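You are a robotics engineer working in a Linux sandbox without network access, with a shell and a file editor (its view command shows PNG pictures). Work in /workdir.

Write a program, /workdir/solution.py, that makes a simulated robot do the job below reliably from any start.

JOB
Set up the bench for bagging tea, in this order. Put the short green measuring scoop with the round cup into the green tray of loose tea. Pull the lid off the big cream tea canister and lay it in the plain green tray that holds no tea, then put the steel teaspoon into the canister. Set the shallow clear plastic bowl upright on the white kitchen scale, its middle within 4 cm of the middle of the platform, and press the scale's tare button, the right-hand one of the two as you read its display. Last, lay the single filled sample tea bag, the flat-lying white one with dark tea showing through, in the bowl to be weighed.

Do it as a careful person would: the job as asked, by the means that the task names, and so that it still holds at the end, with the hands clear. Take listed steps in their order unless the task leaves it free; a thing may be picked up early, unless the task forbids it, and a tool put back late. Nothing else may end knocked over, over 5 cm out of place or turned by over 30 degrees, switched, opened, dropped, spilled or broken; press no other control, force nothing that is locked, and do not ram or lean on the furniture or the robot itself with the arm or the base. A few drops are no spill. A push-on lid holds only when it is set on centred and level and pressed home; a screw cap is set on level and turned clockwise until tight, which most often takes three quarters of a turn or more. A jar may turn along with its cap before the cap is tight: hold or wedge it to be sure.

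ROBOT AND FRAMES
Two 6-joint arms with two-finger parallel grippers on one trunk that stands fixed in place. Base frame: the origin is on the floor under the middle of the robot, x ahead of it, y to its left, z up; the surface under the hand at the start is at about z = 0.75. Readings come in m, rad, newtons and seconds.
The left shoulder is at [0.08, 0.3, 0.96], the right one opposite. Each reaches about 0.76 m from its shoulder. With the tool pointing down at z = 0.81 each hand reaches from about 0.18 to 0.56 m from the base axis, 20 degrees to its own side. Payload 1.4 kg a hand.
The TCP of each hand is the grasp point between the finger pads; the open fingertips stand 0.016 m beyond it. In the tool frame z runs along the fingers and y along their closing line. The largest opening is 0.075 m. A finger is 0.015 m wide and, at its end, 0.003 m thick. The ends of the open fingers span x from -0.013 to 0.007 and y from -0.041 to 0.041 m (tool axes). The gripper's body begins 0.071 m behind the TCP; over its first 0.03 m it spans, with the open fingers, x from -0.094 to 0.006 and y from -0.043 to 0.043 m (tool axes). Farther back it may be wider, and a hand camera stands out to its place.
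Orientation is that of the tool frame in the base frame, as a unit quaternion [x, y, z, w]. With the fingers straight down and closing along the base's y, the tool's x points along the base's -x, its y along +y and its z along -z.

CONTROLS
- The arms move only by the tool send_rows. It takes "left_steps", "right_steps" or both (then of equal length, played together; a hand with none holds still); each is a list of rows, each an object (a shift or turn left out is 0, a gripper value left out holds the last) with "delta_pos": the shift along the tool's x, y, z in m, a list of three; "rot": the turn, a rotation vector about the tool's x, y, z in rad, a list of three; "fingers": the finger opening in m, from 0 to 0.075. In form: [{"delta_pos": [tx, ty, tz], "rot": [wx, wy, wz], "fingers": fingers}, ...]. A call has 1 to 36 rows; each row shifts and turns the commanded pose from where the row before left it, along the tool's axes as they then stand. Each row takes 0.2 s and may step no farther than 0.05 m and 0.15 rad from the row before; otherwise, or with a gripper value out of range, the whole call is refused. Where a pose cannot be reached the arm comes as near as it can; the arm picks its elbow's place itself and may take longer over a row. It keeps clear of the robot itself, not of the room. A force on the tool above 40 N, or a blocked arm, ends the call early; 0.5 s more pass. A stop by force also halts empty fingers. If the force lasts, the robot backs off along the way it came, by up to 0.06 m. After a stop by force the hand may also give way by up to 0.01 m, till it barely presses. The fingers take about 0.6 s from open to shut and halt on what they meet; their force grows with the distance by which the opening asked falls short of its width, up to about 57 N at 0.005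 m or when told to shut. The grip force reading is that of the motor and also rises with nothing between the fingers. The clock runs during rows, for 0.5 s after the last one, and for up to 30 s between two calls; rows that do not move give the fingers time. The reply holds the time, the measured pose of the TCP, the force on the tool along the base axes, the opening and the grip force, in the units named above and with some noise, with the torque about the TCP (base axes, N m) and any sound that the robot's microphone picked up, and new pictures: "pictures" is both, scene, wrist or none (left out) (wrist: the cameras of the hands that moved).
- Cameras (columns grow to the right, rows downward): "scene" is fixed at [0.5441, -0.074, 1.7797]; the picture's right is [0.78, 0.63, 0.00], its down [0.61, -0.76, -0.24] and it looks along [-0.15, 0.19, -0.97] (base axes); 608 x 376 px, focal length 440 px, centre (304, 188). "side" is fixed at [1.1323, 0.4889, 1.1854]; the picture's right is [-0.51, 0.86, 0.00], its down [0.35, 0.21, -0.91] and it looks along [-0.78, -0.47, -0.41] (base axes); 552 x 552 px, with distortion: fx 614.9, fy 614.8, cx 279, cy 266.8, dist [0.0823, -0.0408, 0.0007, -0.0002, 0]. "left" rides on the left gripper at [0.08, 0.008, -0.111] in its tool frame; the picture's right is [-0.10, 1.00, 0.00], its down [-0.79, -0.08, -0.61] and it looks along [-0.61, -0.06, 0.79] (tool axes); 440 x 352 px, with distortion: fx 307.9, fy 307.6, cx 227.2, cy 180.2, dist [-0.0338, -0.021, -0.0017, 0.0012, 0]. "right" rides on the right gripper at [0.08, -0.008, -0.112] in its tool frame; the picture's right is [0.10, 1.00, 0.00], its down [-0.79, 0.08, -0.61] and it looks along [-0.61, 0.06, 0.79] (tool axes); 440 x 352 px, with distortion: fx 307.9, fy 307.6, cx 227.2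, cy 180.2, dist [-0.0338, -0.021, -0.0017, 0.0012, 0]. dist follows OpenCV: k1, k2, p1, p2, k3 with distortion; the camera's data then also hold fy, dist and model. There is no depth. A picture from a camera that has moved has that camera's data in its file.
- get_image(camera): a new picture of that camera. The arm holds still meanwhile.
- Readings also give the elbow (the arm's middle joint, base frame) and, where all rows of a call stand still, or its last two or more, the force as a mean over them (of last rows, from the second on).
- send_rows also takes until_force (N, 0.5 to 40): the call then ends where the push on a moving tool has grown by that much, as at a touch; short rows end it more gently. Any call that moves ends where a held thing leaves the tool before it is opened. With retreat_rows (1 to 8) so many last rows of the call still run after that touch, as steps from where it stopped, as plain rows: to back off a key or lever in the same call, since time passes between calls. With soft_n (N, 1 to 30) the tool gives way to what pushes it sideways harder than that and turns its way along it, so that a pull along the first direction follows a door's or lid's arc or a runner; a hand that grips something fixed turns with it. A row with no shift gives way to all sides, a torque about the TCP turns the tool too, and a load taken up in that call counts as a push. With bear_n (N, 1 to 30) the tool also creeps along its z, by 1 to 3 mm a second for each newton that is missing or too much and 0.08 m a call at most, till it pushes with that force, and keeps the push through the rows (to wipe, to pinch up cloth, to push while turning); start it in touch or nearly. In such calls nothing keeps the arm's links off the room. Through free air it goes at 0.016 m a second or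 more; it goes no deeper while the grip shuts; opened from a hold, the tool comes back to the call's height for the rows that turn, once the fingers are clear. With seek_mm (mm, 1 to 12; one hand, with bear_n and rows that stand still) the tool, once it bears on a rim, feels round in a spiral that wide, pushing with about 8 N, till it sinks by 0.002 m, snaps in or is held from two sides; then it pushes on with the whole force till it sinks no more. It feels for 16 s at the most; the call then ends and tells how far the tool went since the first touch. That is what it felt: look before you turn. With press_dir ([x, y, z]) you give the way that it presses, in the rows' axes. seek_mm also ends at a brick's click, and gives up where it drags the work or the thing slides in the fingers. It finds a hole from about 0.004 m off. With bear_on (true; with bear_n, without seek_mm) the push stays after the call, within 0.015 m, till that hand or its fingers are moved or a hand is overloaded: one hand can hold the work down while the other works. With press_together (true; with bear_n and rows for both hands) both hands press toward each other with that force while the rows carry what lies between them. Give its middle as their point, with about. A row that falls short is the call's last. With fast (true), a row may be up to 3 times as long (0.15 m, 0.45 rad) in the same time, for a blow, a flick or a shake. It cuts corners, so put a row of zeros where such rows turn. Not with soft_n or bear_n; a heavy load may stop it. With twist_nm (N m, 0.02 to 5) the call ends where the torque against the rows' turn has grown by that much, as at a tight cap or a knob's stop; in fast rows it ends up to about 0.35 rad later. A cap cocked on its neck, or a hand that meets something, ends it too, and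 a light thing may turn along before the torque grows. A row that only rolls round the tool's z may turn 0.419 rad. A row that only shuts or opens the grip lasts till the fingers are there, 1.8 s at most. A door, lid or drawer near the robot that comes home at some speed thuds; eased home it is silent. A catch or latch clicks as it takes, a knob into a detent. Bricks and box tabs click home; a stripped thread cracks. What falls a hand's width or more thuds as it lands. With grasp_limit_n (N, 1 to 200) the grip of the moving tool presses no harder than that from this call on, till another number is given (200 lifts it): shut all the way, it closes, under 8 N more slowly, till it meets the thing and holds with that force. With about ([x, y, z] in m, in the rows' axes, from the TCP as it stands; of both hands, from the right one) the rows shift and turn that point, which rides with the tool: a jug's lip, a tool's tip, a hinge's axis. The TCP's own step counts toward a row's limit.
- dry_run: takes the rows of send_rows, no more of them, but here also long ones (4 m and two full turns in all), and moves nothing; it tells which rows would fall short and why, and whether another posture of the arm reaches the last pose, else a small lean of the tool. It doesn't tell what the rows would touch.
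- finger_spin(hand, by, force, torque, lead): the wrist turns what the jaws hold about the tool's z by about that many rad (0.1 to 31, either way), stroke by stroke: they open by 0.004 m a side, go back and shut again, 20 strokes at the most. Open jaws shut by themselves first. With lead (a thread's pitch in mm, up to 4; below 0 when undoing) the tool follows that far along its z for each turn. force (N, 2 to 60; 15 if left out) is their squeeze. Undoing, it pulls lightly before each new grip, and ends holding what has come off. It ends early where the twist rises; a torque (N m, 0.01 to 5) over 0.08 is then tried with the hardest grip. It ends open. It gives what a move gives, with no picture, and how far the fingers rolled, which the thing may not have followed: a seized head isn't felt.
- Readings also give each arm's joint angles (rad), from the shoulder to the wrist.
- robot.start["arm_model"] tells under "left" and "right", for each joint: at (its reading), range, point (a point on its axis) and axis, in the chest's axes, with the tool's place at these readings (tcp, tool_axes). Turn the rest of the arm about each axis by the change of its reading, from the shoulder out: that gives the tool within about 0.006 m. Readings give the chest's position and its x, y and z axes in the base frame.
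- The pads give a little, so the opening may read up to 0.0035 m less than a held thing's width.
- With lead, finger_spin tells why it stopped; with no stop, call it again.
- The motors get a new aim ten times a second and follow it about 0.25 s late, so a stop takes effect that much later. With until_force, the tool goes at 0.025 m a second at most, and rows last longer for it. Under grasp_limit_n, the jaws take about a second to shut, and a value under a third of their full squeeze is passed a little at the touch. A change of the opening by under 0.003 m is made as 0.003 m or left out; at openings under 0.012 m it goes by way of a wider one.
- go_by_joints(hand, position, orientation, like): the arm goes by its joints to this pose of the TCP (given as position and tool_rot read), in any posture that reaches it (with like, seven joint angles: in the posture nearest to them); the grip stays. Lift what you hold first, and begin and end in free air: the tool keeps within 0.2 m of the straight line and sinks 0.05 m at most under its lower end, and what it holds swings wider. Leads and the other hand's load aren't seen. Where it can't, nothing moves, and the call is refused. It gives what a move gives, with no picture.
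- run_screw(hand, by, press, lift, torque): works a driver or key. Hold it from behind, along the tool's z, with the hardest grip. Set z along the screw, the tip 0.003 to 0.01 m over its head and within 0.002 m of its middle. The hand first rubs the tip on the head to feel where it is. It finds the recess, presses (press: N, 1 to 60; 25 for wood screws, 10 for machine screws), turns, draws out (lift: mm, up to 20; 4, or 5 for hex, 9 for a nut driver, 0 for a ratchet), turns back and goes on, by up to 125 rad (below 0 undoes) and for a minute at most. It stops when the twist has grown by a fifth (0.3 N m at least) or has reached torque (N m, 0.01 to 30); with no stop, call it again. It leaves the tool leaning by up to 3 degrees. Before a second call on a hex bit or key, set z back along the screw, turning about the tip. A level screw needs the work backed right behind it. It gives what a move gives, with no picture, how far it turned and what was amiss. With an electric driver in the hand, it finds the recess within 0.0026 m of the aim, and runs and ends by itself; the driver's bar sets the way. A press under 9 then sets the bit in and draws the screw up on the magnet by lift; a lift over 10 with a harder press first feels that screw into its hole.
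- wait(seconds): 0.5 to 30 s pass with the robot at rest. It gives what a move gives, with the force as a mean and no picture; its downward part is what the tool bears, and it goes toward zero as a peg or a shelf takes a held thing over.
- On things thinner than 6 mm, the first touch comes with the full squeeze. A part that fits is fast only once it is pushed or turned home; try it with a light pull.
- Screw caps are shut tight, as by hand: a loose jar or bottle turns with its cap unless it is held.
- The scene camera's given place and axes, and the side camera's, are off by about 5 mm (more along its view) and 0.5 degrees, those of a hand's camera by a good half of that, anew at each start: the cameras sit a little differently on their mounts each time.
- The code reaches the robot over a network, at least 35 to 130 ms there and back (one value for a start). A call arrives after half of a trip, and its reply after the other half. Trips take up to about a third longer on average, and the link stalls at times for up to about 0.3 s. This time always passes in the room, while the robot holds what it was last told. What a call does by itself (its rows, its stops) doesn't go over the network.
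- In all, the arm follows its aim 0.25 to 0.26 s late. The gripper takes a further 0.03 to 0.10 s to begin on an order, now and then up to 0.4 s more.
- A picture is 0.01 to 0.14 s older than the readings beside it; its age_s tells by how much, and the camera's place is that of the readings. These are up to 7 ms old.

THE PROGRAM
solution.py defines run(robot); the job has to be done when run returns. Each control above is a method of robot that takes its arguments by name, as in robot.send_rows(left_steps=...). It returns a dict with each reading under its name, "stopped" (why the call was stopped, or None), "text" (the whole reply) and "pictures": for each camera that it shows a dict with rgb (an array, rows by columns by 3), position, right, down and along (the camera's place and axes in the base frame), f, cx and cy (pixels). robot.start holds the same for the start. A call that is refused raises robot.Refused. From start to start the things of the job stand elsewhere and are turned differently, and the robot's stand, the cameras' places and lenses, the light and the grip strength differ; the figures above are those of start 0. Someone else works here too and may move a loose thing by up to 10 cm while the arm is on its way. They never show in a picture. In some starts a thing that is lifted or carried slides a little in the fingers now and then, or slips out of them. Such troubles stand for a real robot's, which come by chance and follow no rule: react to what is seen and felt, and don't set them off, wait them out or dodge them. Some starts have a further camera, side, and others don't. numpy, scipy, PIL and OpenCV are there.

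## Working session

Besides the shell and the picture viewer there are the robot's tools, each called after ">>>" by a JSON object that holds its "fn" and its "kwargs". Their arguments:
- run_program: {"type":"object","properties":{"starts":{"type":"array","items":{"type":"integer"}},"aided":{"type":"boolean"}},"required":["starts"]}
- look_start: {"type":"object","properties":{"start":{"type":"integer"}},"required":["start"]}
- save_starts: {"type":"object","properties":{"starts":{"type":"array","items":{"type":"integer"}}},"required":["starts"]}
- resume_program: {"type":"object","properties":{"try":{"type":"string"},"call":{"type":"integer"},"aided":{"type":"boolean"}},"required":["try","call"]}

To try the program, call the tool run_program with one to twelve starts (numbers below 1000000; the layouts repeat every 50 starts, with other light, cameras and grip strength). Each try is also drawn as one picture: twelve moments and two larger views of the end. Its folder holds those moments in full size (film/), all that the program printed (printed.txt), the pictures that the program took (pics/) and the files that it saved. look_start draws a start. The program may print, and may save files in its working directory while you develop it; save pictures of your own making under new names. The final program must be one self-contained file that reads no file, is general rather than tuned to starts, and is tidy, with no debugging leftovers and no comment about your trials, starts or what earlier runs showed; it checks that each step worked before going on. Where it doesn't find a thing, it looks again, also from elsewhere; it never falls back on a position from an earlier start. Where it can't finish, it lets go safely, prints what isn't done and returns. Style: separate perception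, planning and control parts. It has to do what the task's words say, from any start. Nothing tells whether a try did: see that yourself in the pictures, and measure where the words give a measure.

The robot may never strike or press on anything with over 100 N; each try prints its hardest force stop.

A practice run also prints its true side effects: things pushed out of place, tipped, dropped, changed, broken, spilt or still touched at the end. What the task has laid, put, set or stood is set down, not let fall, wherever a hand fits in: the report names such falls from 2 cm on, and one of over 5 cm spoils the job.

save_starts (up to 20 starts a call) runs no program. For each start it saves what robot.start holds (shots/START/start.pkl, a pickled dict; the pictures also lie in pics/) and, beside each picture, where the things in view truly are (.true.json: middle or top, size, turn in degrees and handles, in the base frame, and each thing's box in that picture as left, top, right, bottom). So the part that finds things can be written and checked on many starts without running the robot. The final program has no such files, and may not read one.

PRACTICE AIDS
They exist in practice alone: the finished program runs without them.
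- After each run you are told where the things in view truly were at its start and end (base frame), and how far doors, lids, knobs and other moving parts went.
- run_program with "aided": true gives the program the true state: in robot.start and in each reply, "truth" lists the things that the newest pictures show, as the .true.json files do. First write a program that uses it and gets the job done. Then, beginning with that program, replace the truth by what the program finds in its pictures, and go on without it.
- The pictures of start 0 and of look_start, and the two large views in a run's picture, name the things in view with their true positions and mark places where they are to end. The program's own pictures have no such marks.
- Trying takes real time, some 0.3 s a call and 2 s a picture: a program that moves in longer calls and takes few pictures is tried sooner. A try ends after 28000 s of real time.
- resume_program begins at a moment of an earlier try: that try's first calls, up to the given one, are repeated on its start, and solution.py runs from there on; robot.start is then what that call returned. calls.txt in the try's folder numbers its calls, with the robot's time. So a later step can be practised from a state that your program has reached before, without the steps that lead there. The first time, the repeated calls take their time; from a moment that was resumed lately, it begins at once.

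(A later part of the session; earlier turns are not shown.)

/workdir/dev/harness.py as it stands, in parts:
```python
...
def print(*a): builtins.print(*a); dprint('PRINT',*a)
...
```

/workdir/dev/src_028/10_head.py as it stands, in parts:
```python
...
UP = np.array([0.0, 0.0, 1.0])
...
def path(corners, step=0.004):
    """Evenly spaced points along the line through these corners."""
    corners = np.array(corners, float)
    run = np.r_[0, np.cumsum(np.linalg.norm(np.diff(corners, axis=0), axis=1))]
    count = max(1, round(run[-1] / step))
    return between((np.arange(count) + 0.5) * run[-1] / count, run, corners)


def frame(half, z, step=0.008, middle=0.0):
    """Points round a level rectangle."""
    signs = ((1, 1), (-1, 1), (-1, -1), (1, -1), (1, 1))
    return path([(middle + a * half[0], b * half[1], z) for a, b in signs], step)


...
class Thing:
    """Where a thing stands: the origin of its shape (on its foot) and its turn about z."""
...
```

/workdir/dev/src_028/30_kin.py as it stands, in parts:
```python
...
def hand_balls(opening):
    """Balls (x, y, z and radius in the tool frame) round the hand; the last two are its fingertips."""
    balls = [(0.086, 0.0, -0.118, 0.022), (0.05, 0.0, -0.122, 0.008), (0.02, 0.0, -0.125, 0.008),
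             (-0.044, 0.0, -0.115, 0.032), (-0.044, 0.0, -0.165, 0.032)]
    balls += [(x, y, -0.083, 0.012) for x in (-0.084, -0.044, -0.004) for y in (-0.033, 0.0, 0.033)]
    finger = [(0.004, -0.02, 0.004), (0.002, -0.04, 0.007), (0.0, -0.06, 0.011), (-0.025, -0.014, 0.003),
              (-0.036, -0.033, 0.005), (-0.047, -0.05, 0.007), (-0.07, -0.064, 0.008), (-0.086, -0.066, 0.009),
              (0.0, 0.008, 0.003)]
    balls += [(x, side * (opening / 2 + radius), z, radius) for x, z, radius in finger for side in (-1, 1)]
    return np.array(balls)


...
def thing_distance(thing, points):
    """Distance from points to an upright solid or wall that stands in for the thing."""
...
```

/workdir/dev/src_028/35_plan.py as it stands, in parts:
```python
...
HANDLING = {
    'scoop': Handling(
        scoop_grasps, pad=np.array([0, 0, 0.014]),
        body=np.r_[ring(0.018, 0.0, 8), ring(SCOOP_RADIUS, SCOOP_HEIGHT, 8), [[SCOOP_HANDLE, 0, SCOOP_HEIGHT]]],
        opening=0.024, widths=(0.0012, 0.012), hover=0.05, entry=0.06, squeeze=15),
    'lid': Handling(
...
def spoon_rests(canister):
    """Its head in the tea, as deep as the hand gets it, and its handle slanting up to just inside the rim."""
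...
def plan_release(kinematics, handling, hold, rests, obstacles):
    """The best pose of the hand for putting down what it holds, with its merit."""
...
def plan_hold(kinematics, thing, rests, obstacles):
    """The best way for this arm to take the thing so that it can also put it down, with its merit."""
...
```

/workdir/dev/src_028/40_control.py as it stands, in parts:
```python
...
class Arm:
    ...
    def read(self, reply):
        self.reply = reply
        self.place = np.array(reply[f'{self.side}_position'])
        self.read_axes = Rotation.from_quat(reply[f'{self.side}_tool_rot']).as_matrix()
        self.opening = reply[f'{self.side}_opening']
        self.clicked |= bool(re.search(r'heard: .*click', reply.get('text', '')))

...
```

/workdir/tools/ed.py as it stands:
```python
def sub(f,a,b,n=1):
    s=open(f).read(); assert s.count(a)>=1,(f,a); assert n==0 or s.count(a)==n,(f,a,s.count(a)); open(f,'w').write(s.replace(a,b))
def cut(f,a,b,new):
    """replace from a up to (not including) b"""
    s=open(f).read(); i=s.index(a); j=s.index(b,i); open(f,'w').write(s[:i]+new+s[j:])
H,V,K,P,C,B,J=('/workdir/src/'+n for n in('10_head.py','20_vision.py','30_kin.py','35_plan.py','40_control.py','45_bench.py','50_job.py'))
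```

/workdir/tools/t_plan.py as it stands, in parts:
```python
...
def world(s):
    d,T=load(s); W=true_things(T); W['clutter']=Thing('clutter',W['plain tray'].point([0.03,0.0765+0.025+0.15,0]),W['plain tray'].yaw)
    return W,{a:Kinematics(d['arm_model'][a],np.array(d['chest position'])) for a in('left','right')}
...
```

```bash
cd /workdir && cat > tools/t_dense.py <<'EOF'
from t_plan import *
def dense(opening):
    back=path([(0,0,0.015),(-0.012,0,0.0073),(-0.026,0,-0.0127),(-0.038,0,-0.0317),(-0.062,0,-0.06),(-0.094,0,-0.062)],0.002)
    front=path([(0.006,0,0.015),(0.008,0,-0.06)],0.002); pts=[]
    for line in(back,front):
        th=np.interp(-line[:,2],[-0.015,0.013,0.043,0.06],[0.003,0.007,0.014,0.02])
        for s in(-1,1):
            for f in(0,1): pts.append(line+np.outer(s*(opening/2+f*th),[0,1,0]))
    for z in(-0.071,-0.095): pts.append(frame((0.05,0.043),z,0.003,-0.044))
    return np.concatenate(pts)
rng=np.random.default_rng(0)
for s in eval(sys.argv[1]):
    W,K=world(s); W['canister']=Thing('open canister',W['canister'].place)
    for n in('lid','scoop'): del W[n]
    sp=W.pop('spoon'); obs=list(W.values()); r=spoon_rests(W['canister']); h=HANDLING['spoon']; out=[]; t0=time.process_time()
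    for i in range(4):
        for k in K.values(): k.wrist_error=rng.normal(size=3)*np.radians(2.5)*(i>0)
        v,hold,side=max(((*plan_hold(k,sp,r,obs),n) for n,k in K.items()),key=lambda x:x[0])
        rv,rp,rA=plan_release(K[side],h,hold,r,obs)
        g=min(thing_distance(W['canister'],rp+dz*UP+dense(o)@rA.T).min() for o in(0.006,0.026) for dz in np.arange(0,0.06,0.004))
        out.append('%s%5.2f g%3.0f sl%3.0f'%(side[0],v,1000*g,np.degrees(np.arccos(-rA[2,2]))))
    print('%2d yaw%4.0f'%(s,np.degrees(sp.yaw)),' | '.join(out),'%.1fs'%((time.process_time()-t0)/4),flush=True)
EOF
cd tools && python3 t_dense.py "range(40)" > /tmp/d0.txt; cd .. && python3 - <<'EOF'
exec(open('/workdir/tools/ed.py').read())
sub(K,'''    """Balls (x, y, z and radius in the tool frame) round the hand; the last two are its fingertips."""''',
'''    """Balls (x, y, z and radius in the tool frame) round the hand; the last two are its fingertips.

    Along the edges they overlap, so that no thin wall can pass between them.
    """''')
sub(K,'''    balls += [(x, y, -0.083, 0.012) for x in (-0.084, -0.044, -0.004) for y in (-0.033, 0.0, 0.033)]
    finger = [(0.004, -0.02, 0.004), (0.002, -0.04, 0.007), (0.0, -0.06, 0.011), (-0.025, -0.014, 0.003),
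              (-0.036, -0.033, 0.005), (-0.047, -0.05, 0.007), (-0.07, -0.064, 0.008), (-0.086, -0.066, 0.009),
              (0.0, 0.008, 0.003)]
''','''    balls += [(x, y, -0.083, 0.012) for x in np.linspace(-0.084, -0.004, 5) for y in (-0.033, 0.0, 0.033)]
    front = [(0.004, -0.015, 0.004), (0.002, -0.04, 0.007), (0.0, -0.065, 0.012)]
    back = [(-0.023, -0.01, 0.003), (-0.047, -0.05, 0.007), (-0.07, -0.064, 0.008), (-0.09, -0.066, 0.009)]
    finger = [*path(front, 0.01), *path(back, 0.009), (0.0, 0.008, 0.003)]
''')
EOF
cd tools && python3 t_dense.py "range(40)" > /tmp/d1.txt; paste -d'\n' /tmp/d0.txt /tmp/d1.txt
```

```text
Still running in the background as job /tmp/bash_jobs.1000/6451a4174bc4 (pid 10380).
```

```bash
cat /tmp/bash_jobs.1000/6451a4174bc4/stdout | cut -c1-100
```

```text
 0 yaw  89 l-0.38 g 12 sl 69 | l-0.27 g 10 sl 72 | l-0.38 g 12 sl 69 | l-0.27 g 10 sl 72 2.6s
 0 yaw  89 l-0.38 g  7 sl 77 | l-0.29 g 10 sl 72 | l-0.39 g 12 sl 69 | l-0.28 g 10 sl 72 2.9s
 1 yaw  74 l-0.76 g 11 sl 69 | l-0.81 g 11 sl 69 | l-0.81 g 11 sl 69 | l-0.67 g  6 sl 77 2.7s
 1 yaw  74 l-0.78 g 11 sl 69 | l-0.82 g 11 sl 69 | l-0.83 g 11 sl 69 | l-0.68 g  6 sl 77 3.1s
 2 yaw   0 l-0.29 g  8 sl 32 | l-0.29 g  8 sl 32 | l-0.31 g  8 sl 32 | l-0.29 g 15 sl 24 2.5s
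 2 yaw   0 l-0.29 g  8 sl 32 | l-0.29 g  8 sl 32 | l-0.31 g  8 sl 32 | l-0.29 g 15 sl 24 2.9s
 3 yaw   0 l-0.60 g -2 sl 52 | l-0.60 g -2 sl 52 | l-0.60 g -2 sl 52 | l-0.60 g -2 sl 52 3.6s
 3 yaw   0 l-0.78 g  7 sl 39 | l-0.77 g  7 sl 39 | l-0.77 g  7 sl 39 | l-0.77 g  7 sl 39 4.4s
 4 yaw   0 l-0.31 g 12 sl 22 | l-0.34 g 12 sl 17 | l-0.30 g 12 sl 22 | l-0.34 g 12 sl 17 2.6s
 4 yaw   0 l-0.31 g 12 sl 22 | l-0.34 g 12 sl 17 | l-0.30 g 12 sl 22 | l-0.34 g 12 sl 17 2.9s
 5 yaw  63 r-0.64 g 10 sl 46 | r-0.65 g  7 sl 70 | r-0.64 g 10 sl 46 | r-0.64 g 10 sl 46 2.8s
 5 yaw  63 r-0.64 g 10 sl 46 | r-0.65 g  8 sl 66 | r-0.64 g 10 sl 46 | r-0.64 g 10 sl 46 3.0s
 6 yaw  83 r-0.59 g 13 sl 55 | r-0.67 g 10 sl 49 | r-0.67 g 10 sl 49 | r-0.67 g 10 sl 49 2.7s
 6 yaw  83 r-0.59 g 13 sl 55 | r-0.67 g 10 sl 49 | r-0.67 g 10 sl 49 | r-0.67 g 10 sl 49 3.0s
 7 yaw   0 l-0.29 g 15 sl 24 | l-0.29 g 15 sl 24 | l-0.29 g  8 sl 32 | l-0.28 g  8 sl 32 2.8s
 7 yaw   0 l-0.29 g 15 sl 24 | l-0.29 g 15 sl 24 | l-0.29 g  8 sl 32 | l-0.28 g  8 sl 32 3.0s
 8 yaw -94 r-0.04 g 11 sl 67 | r-0.04 g 11 sl 67 | r-0.04 g 11 sl 67 | r-0.04 g 11 sl 67 0.8s
 8 yaw -94 r-0.04 g 11 sl 67 | r-0.04 g 11 sl 67 | r-0.04 g 11 sl 67 | r-0.04 g 11 sl 67 1.1s
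 9 yaw-104 r-0.04 g 11 sl 67 | r-0.04 g 11 sl 67 | r-0.04 g 11 sl 67 | r-0.04 g 11 sl 67 0.6s
 9 yaw-104 r-0.04 g 11 sl 67 | r-0.04 g 11 sl 67 | r-0.04 g 11 sl 67 | r-0.04 g 11 sl 67 0.8s
10 yaw   0 l-0.29 g  8 sl 32 | l-0.28 g 15 sl 24 | l-0.29 g  8 sl 32 | l-0.28 g  8 sl 32 2.8s
10 yaw   0 l-0.29 g  8 sl 32 | l-0.28 g 15 sl 24 | l-0.29 g  8 sl 32 | l-0.28 g  8 sl 32 3.2s
11 yaw  62 l-0.39 g 10 sl 67 | l-0.37 g  7 sl 77 | l-0.50 g 13 sl 64 | l-0.40 g 10 sl 67 2.9s
11 yaw  62 l-0.40 g 10 sl 67 | l-0.37 g  7 sl 77 | l-0.50 g 13 sl 64 | l-0.42 g 10 sl 67 3.1s
12 yaw   0 l-0.29 g  8 sl 32 | l-0.29 g  8 sl 32 | l-0.29 g  8 sl 32 | l-0.29 g  8 sl 32 2.7s
12 yaw   0 l-0.29 g  8 sl 32 | l-0.29 g  8 sl 32 | l-0.29 g  8 sl 32 | l-0.29 g  8 sl 32 2.5s
13 yaw  94 r-0.41 g 11 sl 67 | r-0.42 g 11 sl 67 | r-0.45 g 11 sl 67 | r-0.44 g 11 sl 67 1.7s
13 yaw  94 r-0.47 g 11 sl 67 | r-0.47 g 11 sl 67 | r-0.50 g 11 sl 67 | r-0.50 g 11 sl 67 2.2s
14 yaw  81 r-0.69 g 10 sl 46 | r-0.70 g 10 sl 46 | r-0.59 g 13 sl 55 | r-0.53 g 13 sl 55 2.0s
14 yaw  81 r-0.69 g 10 sl 46 | r-0.70 g 10 sl 46 | r-0.59 g 13 sl 55 | r-0.53 g 13 sl 55 3.2s
15 yaw-113 r-0.04 g 11 sl 67 | r-0.04 g 11 sl 67 | r-0.04 g 11 sl 67 | r-0.04 g 11 sl 67 0.3s
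15 yaw-113 r-0.04 g 11 sl 67 | r-0.04 g 11 sl 67 | r-0.04 g 11 sl 67 | r-0.04 g 11 sl 67 0.7s
16 yaw  82 l-0.64 g  9 sl 79 | r-0.65 g  7 sl 70 | r-0.52 g 13 sl 55 | l-0.38 g 12 sl 69 2.3s
16 yaw  82 l-0.65 g  9 sl 79 | l-0.68 g  9 sl 79 | r-0.52 g 13 sl 55 | l-0.40 g 12 sl 69 3.1s
17 yaw 102 r-0.53 g 11 sl 67 | r-0.50 g 11 sl 67 | l-0.45 g 12 sl 69 | r-0.62 g 11 sl 67 2.3s
17 yaw 102 l-0.63 g  7 sl 82 | r-0.60 g 10 sl 67 | l-0.55 g 12 sl 69 | l-0.63 g  7 sl 82 3.2s
18 yaw-118 r-0.04 g 11 sl 67 | r-0.04 g 11 sl 67 | r-0.04 g 11 sl 67 | r-0.04 g 11 sl 67 0.5s
18 yaw-118 r-0.04 g 11 sl 67 | r-0.04 g 11 sl 67 | r-0.04 g 11 sl 67 | r-0.04 g 11 sl 67 0.7s
19 yaw   0 l-0.46 g 12 sl 17 | l-0.34 g 12 sl 17 | l-0.58 g 13 sl 20 | l-0.34 g 12 sl 17 2.4s
19 yaw   0 l-0.46 g 12 sl 17 | l-0.34 g 12 sl 17 | l-0.58 g 13 sl 20 | l-0.34 g 12 sl 17 2.7s
20 yaw-103 r-0.04 g 11 sl 67 | r-0.04 g 11 sl 67 | r-0.04 g 11 sl 67 | r-0.04 g 11 sl 67 0.5s
20 yaw-103 r-0.04 g 11 sl 67 | r-0.04 g 11 sl 67 | r-0.04 g 11 sl 67 | r-0.04 g 11 sl 67 0.6s
21 yaw   0 l-0.29 g  8 sl 32 | l-0.29 g  8 sl 32 | l-0.29 g  8 sl 32 | l-0.29 g  8 sl 32 2.9s
21 yaw   0 l-0.29 g  8 sl 32 | l-0.29 g  8 sl 32 | l-0.29 g  8 sl 32 | l-0.29 g  8 sl 32 3.0s
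22 yaw   0 l-0.60 g 10 sl 52 | l-0.96 g  7 sl 39 | l-0.50 g 11 sl 57 | l-0.53 g 11 sl 57 2.7s
22 yaw   0 l-0.60 g 10 sl 52 | l-1.09 g 14 sl 60 | l-0.50 g 11 sl 57 | l-0.53 g 11 sl 57 3.1s
23 yaw   0 l-0.46 g 12 sl 17 | l-0.57 g 13 sl 20 | l-0.34 g 12 sl 17 | l-0.46 g 12 sl 17 2.5s
23 yaw   0 l-0.46 g 12 sl 17 | l-0.57 g 13 sl 20 | l-0.34 g 12 sl 17 | l-0.46 g 12 sl 17 2.9s
24 yaw -87 r-0.04 g 11 sl 67 | r-0.04 g 11 sl 67 | r-0.04 g 11 sl 67 | r-0.04 g 11 sl 67 0.7s
24 yaw -87 r-0.04 g 11 sl 67 | r-0.04 g 11 sl 67 | r-0.04 g 11 sl 67 | r-0.04 g 11 sl 67 0.7s
25 yaw  85 l-0.65 g  9 sl 79 | l-0.56 g 12 sl 69 | l-0.71 g  8 sl 79 | l-0.49 g 12 sl 69 2.8s
25 yaw  85 l-0.67 g  9 sl 79 | l-0.57 g 12 sl 69 | l-0.71 g  8 sl 79 | l-0.50 g 12 sl 69 2.1s
26 yaw -97 r-0.04 g 11 sl 67 | r-0.04 g 11 sl 67 | r-0.04 g 11 sl 67 | r-0.04 g 11 sl 67 0.5s
26 yaw -97 r-0.04 g 11 sl 67 | r-0.04 g 11 sl 67 | r-0.04 g 11 sl 67 | r-0.04 g 11 sl 67 0.5s
27 yaw   0 l-0.28 g  8 sl 32 | l-0.29 g 15 sl 24 | l-0.28 g  8 sl 32 | l-0.28 g  8 sl 32 3.0s
27 yaw   0 l-0.28 g  8 sl 32 | l-0.29 g 15 sl 24 | l-0.28 g  8 sl 32 | l-0.28 g  8 sl 32 2.6s
28 yaw -81 r-0.04 g 11 sl 67 | r-0.04 g 11 sl 67 | r-0.04 g 11 sl 67 | r-0.04 g 11 sl 67 0.8s
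28 yaw -81 r-0.04 g 11 sl 67 | r-0.04 g 11 sl 67 | r-0.04 g 11 sl 67 | r-0.04 g 11 sl 67 1.0s
29 yaw 100 r-0.45 g 10 sl 67 | r-0.45 g 10 sl 67 | r-0.48 g 10 sl 67 | r-0.45 g 10 sl 67 1.9s
29 yaw 100 r-0.48 g 10 sl 67 | r-0.48 g 10 sl 67 | r-0.52 g 10 sl 67 | r-0.48 g 10 sl 67 2.0s
30 yaw   0 l-0.60 g -2 sl 52 | l-0.60 g -2 sl 52 | l-0.60 g -2 sl 52 | l-0.60 g -2 sl 52 3.0s
30 yaw   0 l-0.78 g  7 sl 39 | l-0.78 g  7 sl 39 | l-0.78 g  7 sl 39 | l-0.78 g  7 sl 39 4.4s
31 yaw 102 r-0.31 g 11 sl 67 | r-0.25 g 11 sl 67 | r-0.19 g 11 sl 67 | r-0.34 g 11 sl 67 1.4s
31 yaw 102 r-0.31 g 11 sl 67 | r-0.25 g 11 sl 67 | r-0.18 g 11 sl 67 | r-0.34 g 11 sl 67 1.5s
32 yaw   0 l-0.31 g 12 sl 22 | l-0.34 g 12 sl 17 | l-0.46 g 12 sl 17 | l-0.34 g 12 sl 17 2.6s
32 yaw   0 l-0.31 g 12 sl 22 | l-0.34 g 12 sl 17 | l-0.46 g 12 sl 17 | l-0.34 g 12 sl 17 2.8s
33 yaw -85 r-0.04 g 11 sl 67 | r-0.04 g 11 sl 67 | r-0.04 g 11 sl 67 | r-0.04 g 11 sl 67 0.8s
33 yaw -85 r-0.04 g 11 sl 67 | r-0.04 g 11 sl 67 | r-0.04 g 11 sl 67 | r-0.04 g 11 sl 67 1.0s
34 yaw   0 l-0.29 g 15 sl 24 | l-0.29 g  8 sl 32 | l-0.29 g  8 sl 32 | l-0.28 g  8 sl 32 2.8s
34 yaw   0 l-0.29 g 15 sl 24 | l-0.29 g  8 sl 32 | l-0.29 g  8 sl 32 | l-0.28 g  8 sl 32 3.0s
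35 yaw   0 l-0.29 g  8 sl 32 | l-0.29 g  8 sl 32 | l-0.29 g  8 sl 32 | l-0.29 g  8 sl 32 2.4s
35 yaw   0 l-0.29 g  8 sl 32 | l-0.29 g  8 sl 32 | l-0.29 g  8 sl 32 | l-0.29 g  8 sl 32 2.7s
36 yaw  83 r-0.25 g 10 sl 52 | r-0.36 g 10 sl 52 | r-0.22 g 11 sl 57 | r-0.25 g 11 sl 57 1.6s
36 yaw  83 r-0.25 g 11 sl 57 | r-0.36 g 11 sl 57 | r-0.22 g 11 sl 57 | r-0.25 g 11 sl 57 1.1s
37 yaw   0 l-0.29 g  8 sl 32 | l-0.29 g  8 sl 32 | l-0.28 g  8 sl 32 | l-0.29 g 15 sl 24 3.1s
37 yaw   0 l-0.29 g  8 sl 32 | l-0.29 g  8 sl 32 | l-0.28 g  8 sl 32 | l-0.29 g 15 sl 24 2.6s
38 yaw-101 r-0.04 g 11 sl 67 | r-0.04 g 11 sl 67 | r-0.04 g 11 sl 67 | r-0.04 g 11 sl 67 0.7s
38 yaw-101 r-0.04 g 11 sl 67 | r-0.04 g 11 sl 67 | r-0.04 g 11 sl 67 | r-0.04 g 11 sl 67 0.8s
39 yaw   0 l-0.29 g 15 sl 24 | l-0.28 g  8 sl 32 | l-0.29 g 15 sl 24 | l-0.28 g  8 sl 32 2.5s
39 yaw   0 l-0.29 g 15 sl 24 | l-0.28 g  8 sl 32 | l-0.29 g 15 sl 24 | l-0.28 g  8 sl 32 2.1s
```

```bash
cd /workdir && grep -E "down bag|left bag" runs/030_start130/out.txt | cut -c1-60; cat > solution.py <<'EOF'
import numpy as np
def run(robot):
    def show(tag):
        T={}
        for c in ('side','right'):
            r=robot.get_image(camera=c)
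            for t in r.get('truth') or []: T[t['name']]=t
        print(tag,[(t['name'][:6],t.get('centre'),t.get('foot_top_z')) for t in T.values() if t['name'] in('weighing bowl','sample tea bag')])
    show('start')
    for w in (0.045,0.052,0.060,0.068,0.075):
        r=robot.send_rows(right_steps=[{'fingers':w}]); show('%.3f %.4f %s %.1f'%(w,r['right_opening'],r['stopped'],r['clock']))
    robot.send_rows(right_steps=[{'delta_pos':[0,0,-0.01]}]*6); show('end')
EOF
```

```text
[243|284s]   down bag err [0 0 4] deg [0.1 0.2 0.2] lead [-1
[246|288s]   left bag err [ 1  0 61] deg [ 0.  -0.1 -0.2] le
```

>>> {"fn": "resume_program", "kwargs": {"try": "030_start130", "call": 243, "aided": true}}

```text
start 130: the program ran to its end; ended at 291 s after 20 calls; force stops 0; side effects: none; picture: runs/035_start130/film.png
truly, at the start (base frame, m): measuring scoop middle [0.585, 0.278, 0.767], turned -123.0 degrees; tea tray middle [0.602, 0.12, 0.78], turned -88.0 degrees; stock canister middle [0.355, 0.259, 0.8], turned 3.0 degrees; spare tray top [0.591, 0.286, 0.754], turned -87.0 degrees; teaspoon middle [0.35, -0.05, 0.757], turned 0.0 degrees; weighing bowl middle [0.37, 0.1, 0.769], turned -90.0 degrees; scale platform top [0.529, -0.064, 0.782], turned -90.0 degrees; tare button middle [0.439, -0.051, 0.772], slid to -0.0 (shut 0.0, open 0.002); sample tea bag middle [0.34, -0.2, 0.757], turned -90.0 degrees; lid middle [0.355, 0.259, 0.858], turned 3.0 degrees; empty tea bag middle [0.467, -0.208, 0.754]; empty tea bag middle [0.477, -0.206, 0.758]; empty tea bag middle [0.487, -0.216, 0.757]; empty tea bag middle [0.484, -0.212, 0.756]; empty tea bag middle [0.476, -0.202, 0.756]; filled tea bag middle [0.503, 0.423, 0.825], turned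 -89.0 degrees
truly, at the end (base frame, m): measuring scoop middle [0.534, 0.117, 0.779], turned -154.0 degrees; tea tray middle [0.602, 0.12, 0.78], turned -89.0 degrees; stock canister middle [0.352, 0.257, 0.8], turned 5.0 degrees; spare tray top [0.591, 0.285, 0.754], turned -87.0 degrees; teaspoon middle [0.362, 0.231, 0.815], turned 75.0 degrees; weighing bowl middle [0.538, -0.054, 0.801], turned -177.0 degrees; scale platform top [0.529, -0.064, 0.782], turned -90.0 degrees; sample tea bag middle [0.541, -0.056, 0.794]; kitchen scale middle [0.506, -0.058, 0.766], turned -105.0 degrees; power button middle [0.445, -0.031, 0.772], slid to -0.0 (shut 0.0, open 0.002); empty tea bag middle [0.476, -0.202, 0.756]; empty tea bag middle [0.477, -0.206, 0.758]; pink basket middle [0.547, -0.212, 0.786], turned -91.0 degrees; empty tea bag middle [0.566, -0.215, 0.797]; empty tea bag middle [0.487, -0.216, 0.757]; bag bundle middle [0.595, -0.214, 0.798], turned -91.0 degrees
truly, parts that move: tare button slides from 0 (shut) to 2 (open) mm: -0 at the start, -0 to 1.5 on the way, -0 at the end; power button slides from 0 (shut) to 2 (open) mm: -0 at the start, -0 to -0 on the way, -0 at the end
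start [('weighi', [0.538, -0.054, 0.801], [0.782, 0.82]), ('sample', [0.532, -0.055, 0.82], None)]
0.045 0.0447 None 283.3 [('weighi', [0.538, -0.054, 0.801], [0.782, 0.82]), ('sample', [0.531, -0.055, 0.817], None)]
0.052 0.0517 None 284.5 [('weighi', [0.538, -0.054, 0.801], [0.782, 0.82]), ('sample', [0.532, -0.055, 0.815], None)]
0.060 0.0596 None 286.2 [('weighi', [0.538, -0.054, 0.801], [0.782, 0.82]), ('sample', [0.534, -0.055, 0.811], None)]
0.068 0.0676 None 287.2 [('weighi', [0.538, -0.054, 0.801], [0.782, 0.82]), ('sample', [0.541, -0.055, 0.795], None)]
0.075 0.0746 None 288.4 [('weighi', [0.538, -0.054, 0.801], [0.782, 0.82]), ('sample', [0.541, -0.056, 0.794], None)]
end [('weighi', [0.538, -0.054, 0.801], [0.782, 0.82]), ('sample', [0.541, -0.056, 0.794], None)]
```

```bash
cd /workdir && cat build.sh && wc -l src/*.py && cat src/50_job.py
```

```text
#!/bin/sh
cd /workdir
if [ "$1" = final ]; then cat src/*.py | grep -vE '^\s*(note|judged|stepped|routed)\(' > solution.py; else cat src/*.py dev/truth.py dev/harness.py $1 > solution.py; fi
python3 -m py_compile solution.py
  156 src/10_head.py
  513 src/20_vision.py
  237 src/30_kin.py
  209 src/35_plan.py
  161 src/40_control.py
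  186 src/45_bench.py
  323 src/50_job.py
 1785 total


# =====================================================================================
# The job
# =====================================================================================

KINDS_AT_START = ('tea tray', 'plain tray', 'scoop', 'canister', 'spoon', 'bowl', 'scale', 'basket', 'bag')
BOWL_SET_WITHIN = 0.032      # of the platform's middle, which leaves a margin for a later nudge
BOWL_KEPT_WITHIN = 0.038


class Job:
    """The steps. Each one raises Interrupted unless it ends with its result seen or heard."""

    ATTEMPTS = 6

    def __init__(self, robot):
        self.arms = [Arm(robot, 'left'), Arm(robot, 'right')]
        self.bench = Bench(robot, self.arms)
        self.bare = np.ones(len(TEA_SPOTS))
        self.moved = set()    # the things that have been in a hand

    # ----- Moving a thing -----

    def piece(self, kind):
        """What the fingers take: the thing, or the lid of a shut canister."""
        thing = self.bench.things[kind]
        return Thing('lid', thing.place + LID_SEAT * UP) if kind == 'canister' else thing

    def plan(self, arm, kind, rests):
        return plan_hold(arm.kinematics, self.piece(kind), rests(), self.bench.obstacles(kind))

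    def choose_arm(self, kind, rests):
        values = [self.plan(arm, kind, rests)[0] for arm in self.arms]
        if max(values) == -np.inf:
            return self.bench.nearest_arm(self.bench.things[kind].place)
        return self.arms[np.argmax(values)]

    def holds(self, arm, handling):
        arm.send([arm.STILL])
        return handling.widths[0] < arm.opening < handling.widths[1]

    def take(self, arm, kind, rests):
        """Measures a thing from afar and again from just above, and grips it."""
        bench, handling = self.bench, HANDLING[self.piece(kind).kind]
        hold = self.plan(arm, kind, rests)[1]
        for _ in range(3):
            bench.inspect(arm, kind, hold and hold.pose(self.piece(kind))[1])
            hold = self.plan(arm, kind, rests)[1]
            if not hold:
                raise Interrupted(f'the {arm.side} hand finds no way to take the {kind}')
            place, axes = hold.pose(self.piece(kind))
            note('hold', kind, arm, place, axes)
            arm.travel(place + handling.hover * UP, axes, bench.obstacles(), place[2], handling.opening)
            arm.reach(place + handling.hover * UP, axes, 0.003, 2)
            if bench.confirm(arm, bench.things[kind]):
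                break
            arm.shun()
        else:
            raise Interrupted(f'the {kind} was lost from sight')
        place, axes = hold.pose(self.piece(kind))
        if handling.flat:     # tilted fingers leave the table as they shut, so the hand has to follow them down
            arm.lower(place, axes, 0.012, 0.011, 0.002 + 0.7 * handling.opening * abs(axes[2, 1]))
        else:
            arm.lower(place, axes)
        note('at', kind, arm, place, axes)
        arm.load = hold.in_hand(handling.body)
        arm.grip(handling.shut, handling.squeeze)
        note('shut', kind, arm, place, axes)
        if not self.holds(arm, handling):
            raise Interrupted(f'the fingers missed the {kind}')
        self.moved.add(self.piece(kind).kind)
        bench.change('canister', 'open canister') if kind == 'canister' else bench.forget(kind)
        return hold

    def carry(self, arm, handling, hold, target, rests):
        """Takes what the hand holds to above the target. Gives the pose in which to let go."""
        value, place, axes = plan_release(arm.kinematics, handling, hold, rests(), self.bench.obstacles())
        note('release', target, arm, place, axes)
        if value == -np.inf:
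            raise Interrupted(f'the {arm.side} hand finds no way into the {target}')
        arm.travel(place + handling.entry * UP, axes, self.bench.obstacles(), place[2])
        note('over', target, arm, place, axes)
        return place, axes

    def put(self, arm, handling, hold, target, rests):
        """Lifts what the hand holds, carries it to the target, follows that if it was moved, and sets it down."""
        bench = self.bench
        arm.rise(0.03)
        note('lifted', target, arm, arm.place, arm.axes)
        place, axes = self.carry(arm, handling, hold, target, rests)
        if bench.looks_moved(target, bench.scene_view()):
            bench.locate(target)
            place, axes = self.carry(arm, handling, hold, target, rests)
        if not self.holds(arm, handling):
            raise Interrupted('the hand has lost what it held')
        arm.lower(place, axes, handling.sink)
        if handling.snug:
            arm.shift(limited((axes @ hold.thing_axes)[:, 2] * [1, 1, 0], handling.snug), 0.006)
        note('down', target, arm, place, axes)
        self.let_go(arm, handling.opening)
        note('left', target, arm, place, axes)

    def let_go(self, arm, opening):
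        arm.load = None
        arm.grip(opening)
        arm.rise(0.06)

    def put_back(self, arm, handling, place, axes):
        arm.travel(place + handling.entry * UP, axes, self.bench.obstacles(), place[2])
        arm.lower(place, axes, handling.sink)
        self.let_go(arm, handling.opening)
        raise Interrupted('the hand has put back what it took')

    def put_down(self, arm, handling):
        arm.descend(np.r_[arm.place[:2], TABLE_Z + FINGER_TIP])
        self.let_go(arm, handling.opening)
        raise Interrupted('the hand has put down what it took')

    def transfer(self, kind, target, rests, arm):
        """Moves a thing to the target; if that can't be done, back to where it was, or else straight down."""
        handling = HANDLING[self.piece(kind).kind]
        hold = self.take(arm, kind, rests)
        put = partial(self.put, arm, handling, hold, target, rests)
        put_back = partial(self.put_back, arm, handling, arm.place, arm.axes)
        put_down = partial(self.put_down, arm, handling)
        for move in [put] * 4 + [put_back] * 2 + [put_down] * 2:
            try:
                return move()
            except Interrupted:
                if arm.load is None or not self.holds(arm, handling):
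                    raise
        raise Interrupted(f'the {kind} could not be put down')

    def recover(self):
        """Frees the fingers and takes the hands up and away."""
        for arm in self.arms:
            arm.shun()
            if arm.opening < 0.024 or arm.load is not None:
                self.let_go(arm, min(arm.opening + 0.025, OPEN))
        self.bench.park(*self.arms)

    # ----- The steps -----

    def inspect(self, kind, arm=None):
        return self.bench.inspect(arm or self.bench.nearest_arm(self.bench.things[kind].place), kind)

    def put_scoop(self):
        bench = self.bench

        def rests():
            return scoop_rests(bench.things['tea tray'], self.bare)

        def is_done():
            tray = self.inspect('tea tray')
            self.bare = bare_tea(bench.view, tray, TEA_SPOTS)
            return 'scoop' in self.moved and scoop_in_tea(bench.view, tray)

        bench.locate('tea tray', 'plain tray')
        if is_done():
            return
        if 'scoop' not in bench.things:
            bench.locate('scoop')
        self.transfer('scoop', 'tea tray', rests, self.choose_arm('scoop', rests))
        if not is_done():
            raise Interrupted('the scoop is not in the tea')

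    def lay_lid(self):
        bench = self.bench

        def rests():
            return lid_rests(bench.things['plain tray'])

        def is_done():
            tray = self.inspect('plain tray')
            return lid_in_tray(bench.view, tray)

        bench.locate('plain tray')
        if 'lid' in self.moved and is_done():
            return
        if 'open canister' in bench.things and bench.shows_as('open canister', 'canister'):
            bench.change('open canister', 'canister')
        kind = 'lid' if 'open canister' in bench.things else 'canister'
        if kind not in bench.things:
            bench.locate(kind)
        self.transfer(kind, 'plain tray', rests, self.choose_arm(kind, rests))
        if not is_done():
            raise Interrupted('the lid is not in the plain tray')

    def put_spoon(self):
        bench = self.bench

        def rests():
            return spoon_rests(bench.things['open canister'])

        def is_done():
            for arm in self.arms:
                canister = self.inspect('open canister', arm)
                if spoon_in_canister(bench.view, canister):
                    return True
            return False

        bench.locate('open canister')
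        if 'spoon' in self.moved and is_done():
            return
        if 'spoon' not in bench.things:
            bench.locate('spoon')
        arm = self.choose_arm('spoon', rests)
        self.inspect('open canister', arm)
        self.transfer('spoon', 'open canister', rests, arm)
        if not is_done():
            # Steel that mirrors the tea may not show. It was felt until it was let go inside the canister,
            # so it is in there unless it is seen lying elsewhere.
            bench.survey('spoon')
            if 'spoon' in bench.things:
                raise Interrupted('the spoon is not in the canister')

    def bowl_is_on_scale(self, tolerance):
        scale, bowl = self.inspect('scale front'), self.inspect('bowl')
        judged('bowl', level_distance(bowl.place, scale.place), scale.local(bowl.place))
        return level_distance(bowl.place, scale.place) < tolerance

    def set_bowl(self, tolerance):
        bench = self.bench
        scale = 'scale front' if 'scale front' in bench.things or 'bowl' in self.moved else 'scale'

        def rests():
            return bowl_rests(bench.things[scale], bench.obstacles(scale, 'bowl'))

        bench.locate(scale, 'bowl')
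        if 'bowl' in self.moved and self.bowl_is_on_scale(tolerance):
            return
        arm = self.choose_arm('bowl', rests)
        self.inspect(scale, arm)
        bench.change(scale, 'scale front')
        scale = 'scale front'
        self.transfer('bowl', scale, rests, arm)
        bench.things['bowl'] = bench.supported(Thing('bowl', rests().spots[0]))
        if not self.bowl_is_on_scale(tolerance):
            raise Interrupted('the bowl is not on the middle of the scale')

    def press_tare(self):
        bench = self.bench
        bench.locate('scale front')

        def plan(arm):
            return plan_press(arm.kinematics, bench.things['scale front'], bench.obstacles('scale front'))

        arm = max(self.arms, key=lambda candidate: plan(candidate)[0])
        scale = bench.inspect(arm, 'scale front', plan(arm)[1].pose(bench.things['scale front'])[1])
        value, hold = plan(arm)
        if value == -np.inf:
            raise Interrupted('the hand finds no way to the tare button')
        place, axes = hold.pose(scale)
        note('hold', 'tare', arm, place, axes)
        back = -axes[:, 2]
        arm.travel(place + 0.045 * back + 0.02 * UP, axes, bench.obstacles(), place[2], 0.0)
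        for height in (0.045 * back + 0.02 * UP, 0.03 * UP):
            arm.reach(place + height, axes)
            scale = bench.confirm(arm, scale)
            if not scale:
                raise Interrupted('the buttons were lost from sight')
            place = hold.pose(scale)[0]
        clicked = arm.press(place, axes)
        arm.follow([place + 0.015 * UP, place + 0.06 * back + 0.02 * UP], [arm.aim_axes] * 2, 0.012)
        if not clicked:
            raise Interrupted('the tare button did not click')

    def tare_bowl(self):
        self.set_bowl(BOWL_SET_WITHIN)
        self.press_tare()
        if not self.bowl_is_on_scale(BOWL_KEPT_WITHIN):
            raise Interrupted('the bowl has left the middle of the scale')

    def lay_bag(self):
        bench = self.bench

        def rests():
            return bag_rests(bench.things['bowl'])

        def is_done():
            bowl = self.inspect('bowl')
            return 'bag' in self.moved and bag_in_bowl(bench.view, bowl)

        bench.locate('bowl')
        if is_done():
            return
        if 'bag' not in bench.things:
            bench.locate('bag')
        self.transfer('bag', 'bowl', rests, self.choose_arm('bag', rests))
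        if not is_done():
            raise Interrupted('the bag is not in the bowl')

    def attempt(self, step):
        """Tries a step until it has worked, and tells whether it has."""
        for attempt in range(self.ATTEMPTS):
            try:
                if attempt:
                    self.recover()
                step()
                for arm in self.arms:
                    arm.kinematics.shunned.clear()
                return True
            except Interrupted as trouble:
                print(f'Trouble: {trouble}.')
        return False

    def do(self):
        steps = [('put the scoop into the tea', self.put_scoop),
                 ('lay the lid in the plain tray', self.lay_lid),
                 ('put the teaspoon into the canister', self.put_spoon),
                 ('set the bowl on the scale and press the tare button', self.tare_bowl),
                 ('lay the sample bag in the bowl', self.lay_bag),
                 ('leave the bowl on the middle of the scale', partial(self.set_bowl, BOWL_KEPT_WITHIN))]
        self.attempt(partial(self.bench.survey, *KINDS_AT_START))
        while steps and self.attempt(steps[0][1]):
            steps.pop(0)
        self.attempt(self.recover)
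        print('Not done: ' + '; '.join(name for name, _ in steps) + '.' if steps else 'The bench is set up.')


def run(robot):
    Job(robot).do()
```

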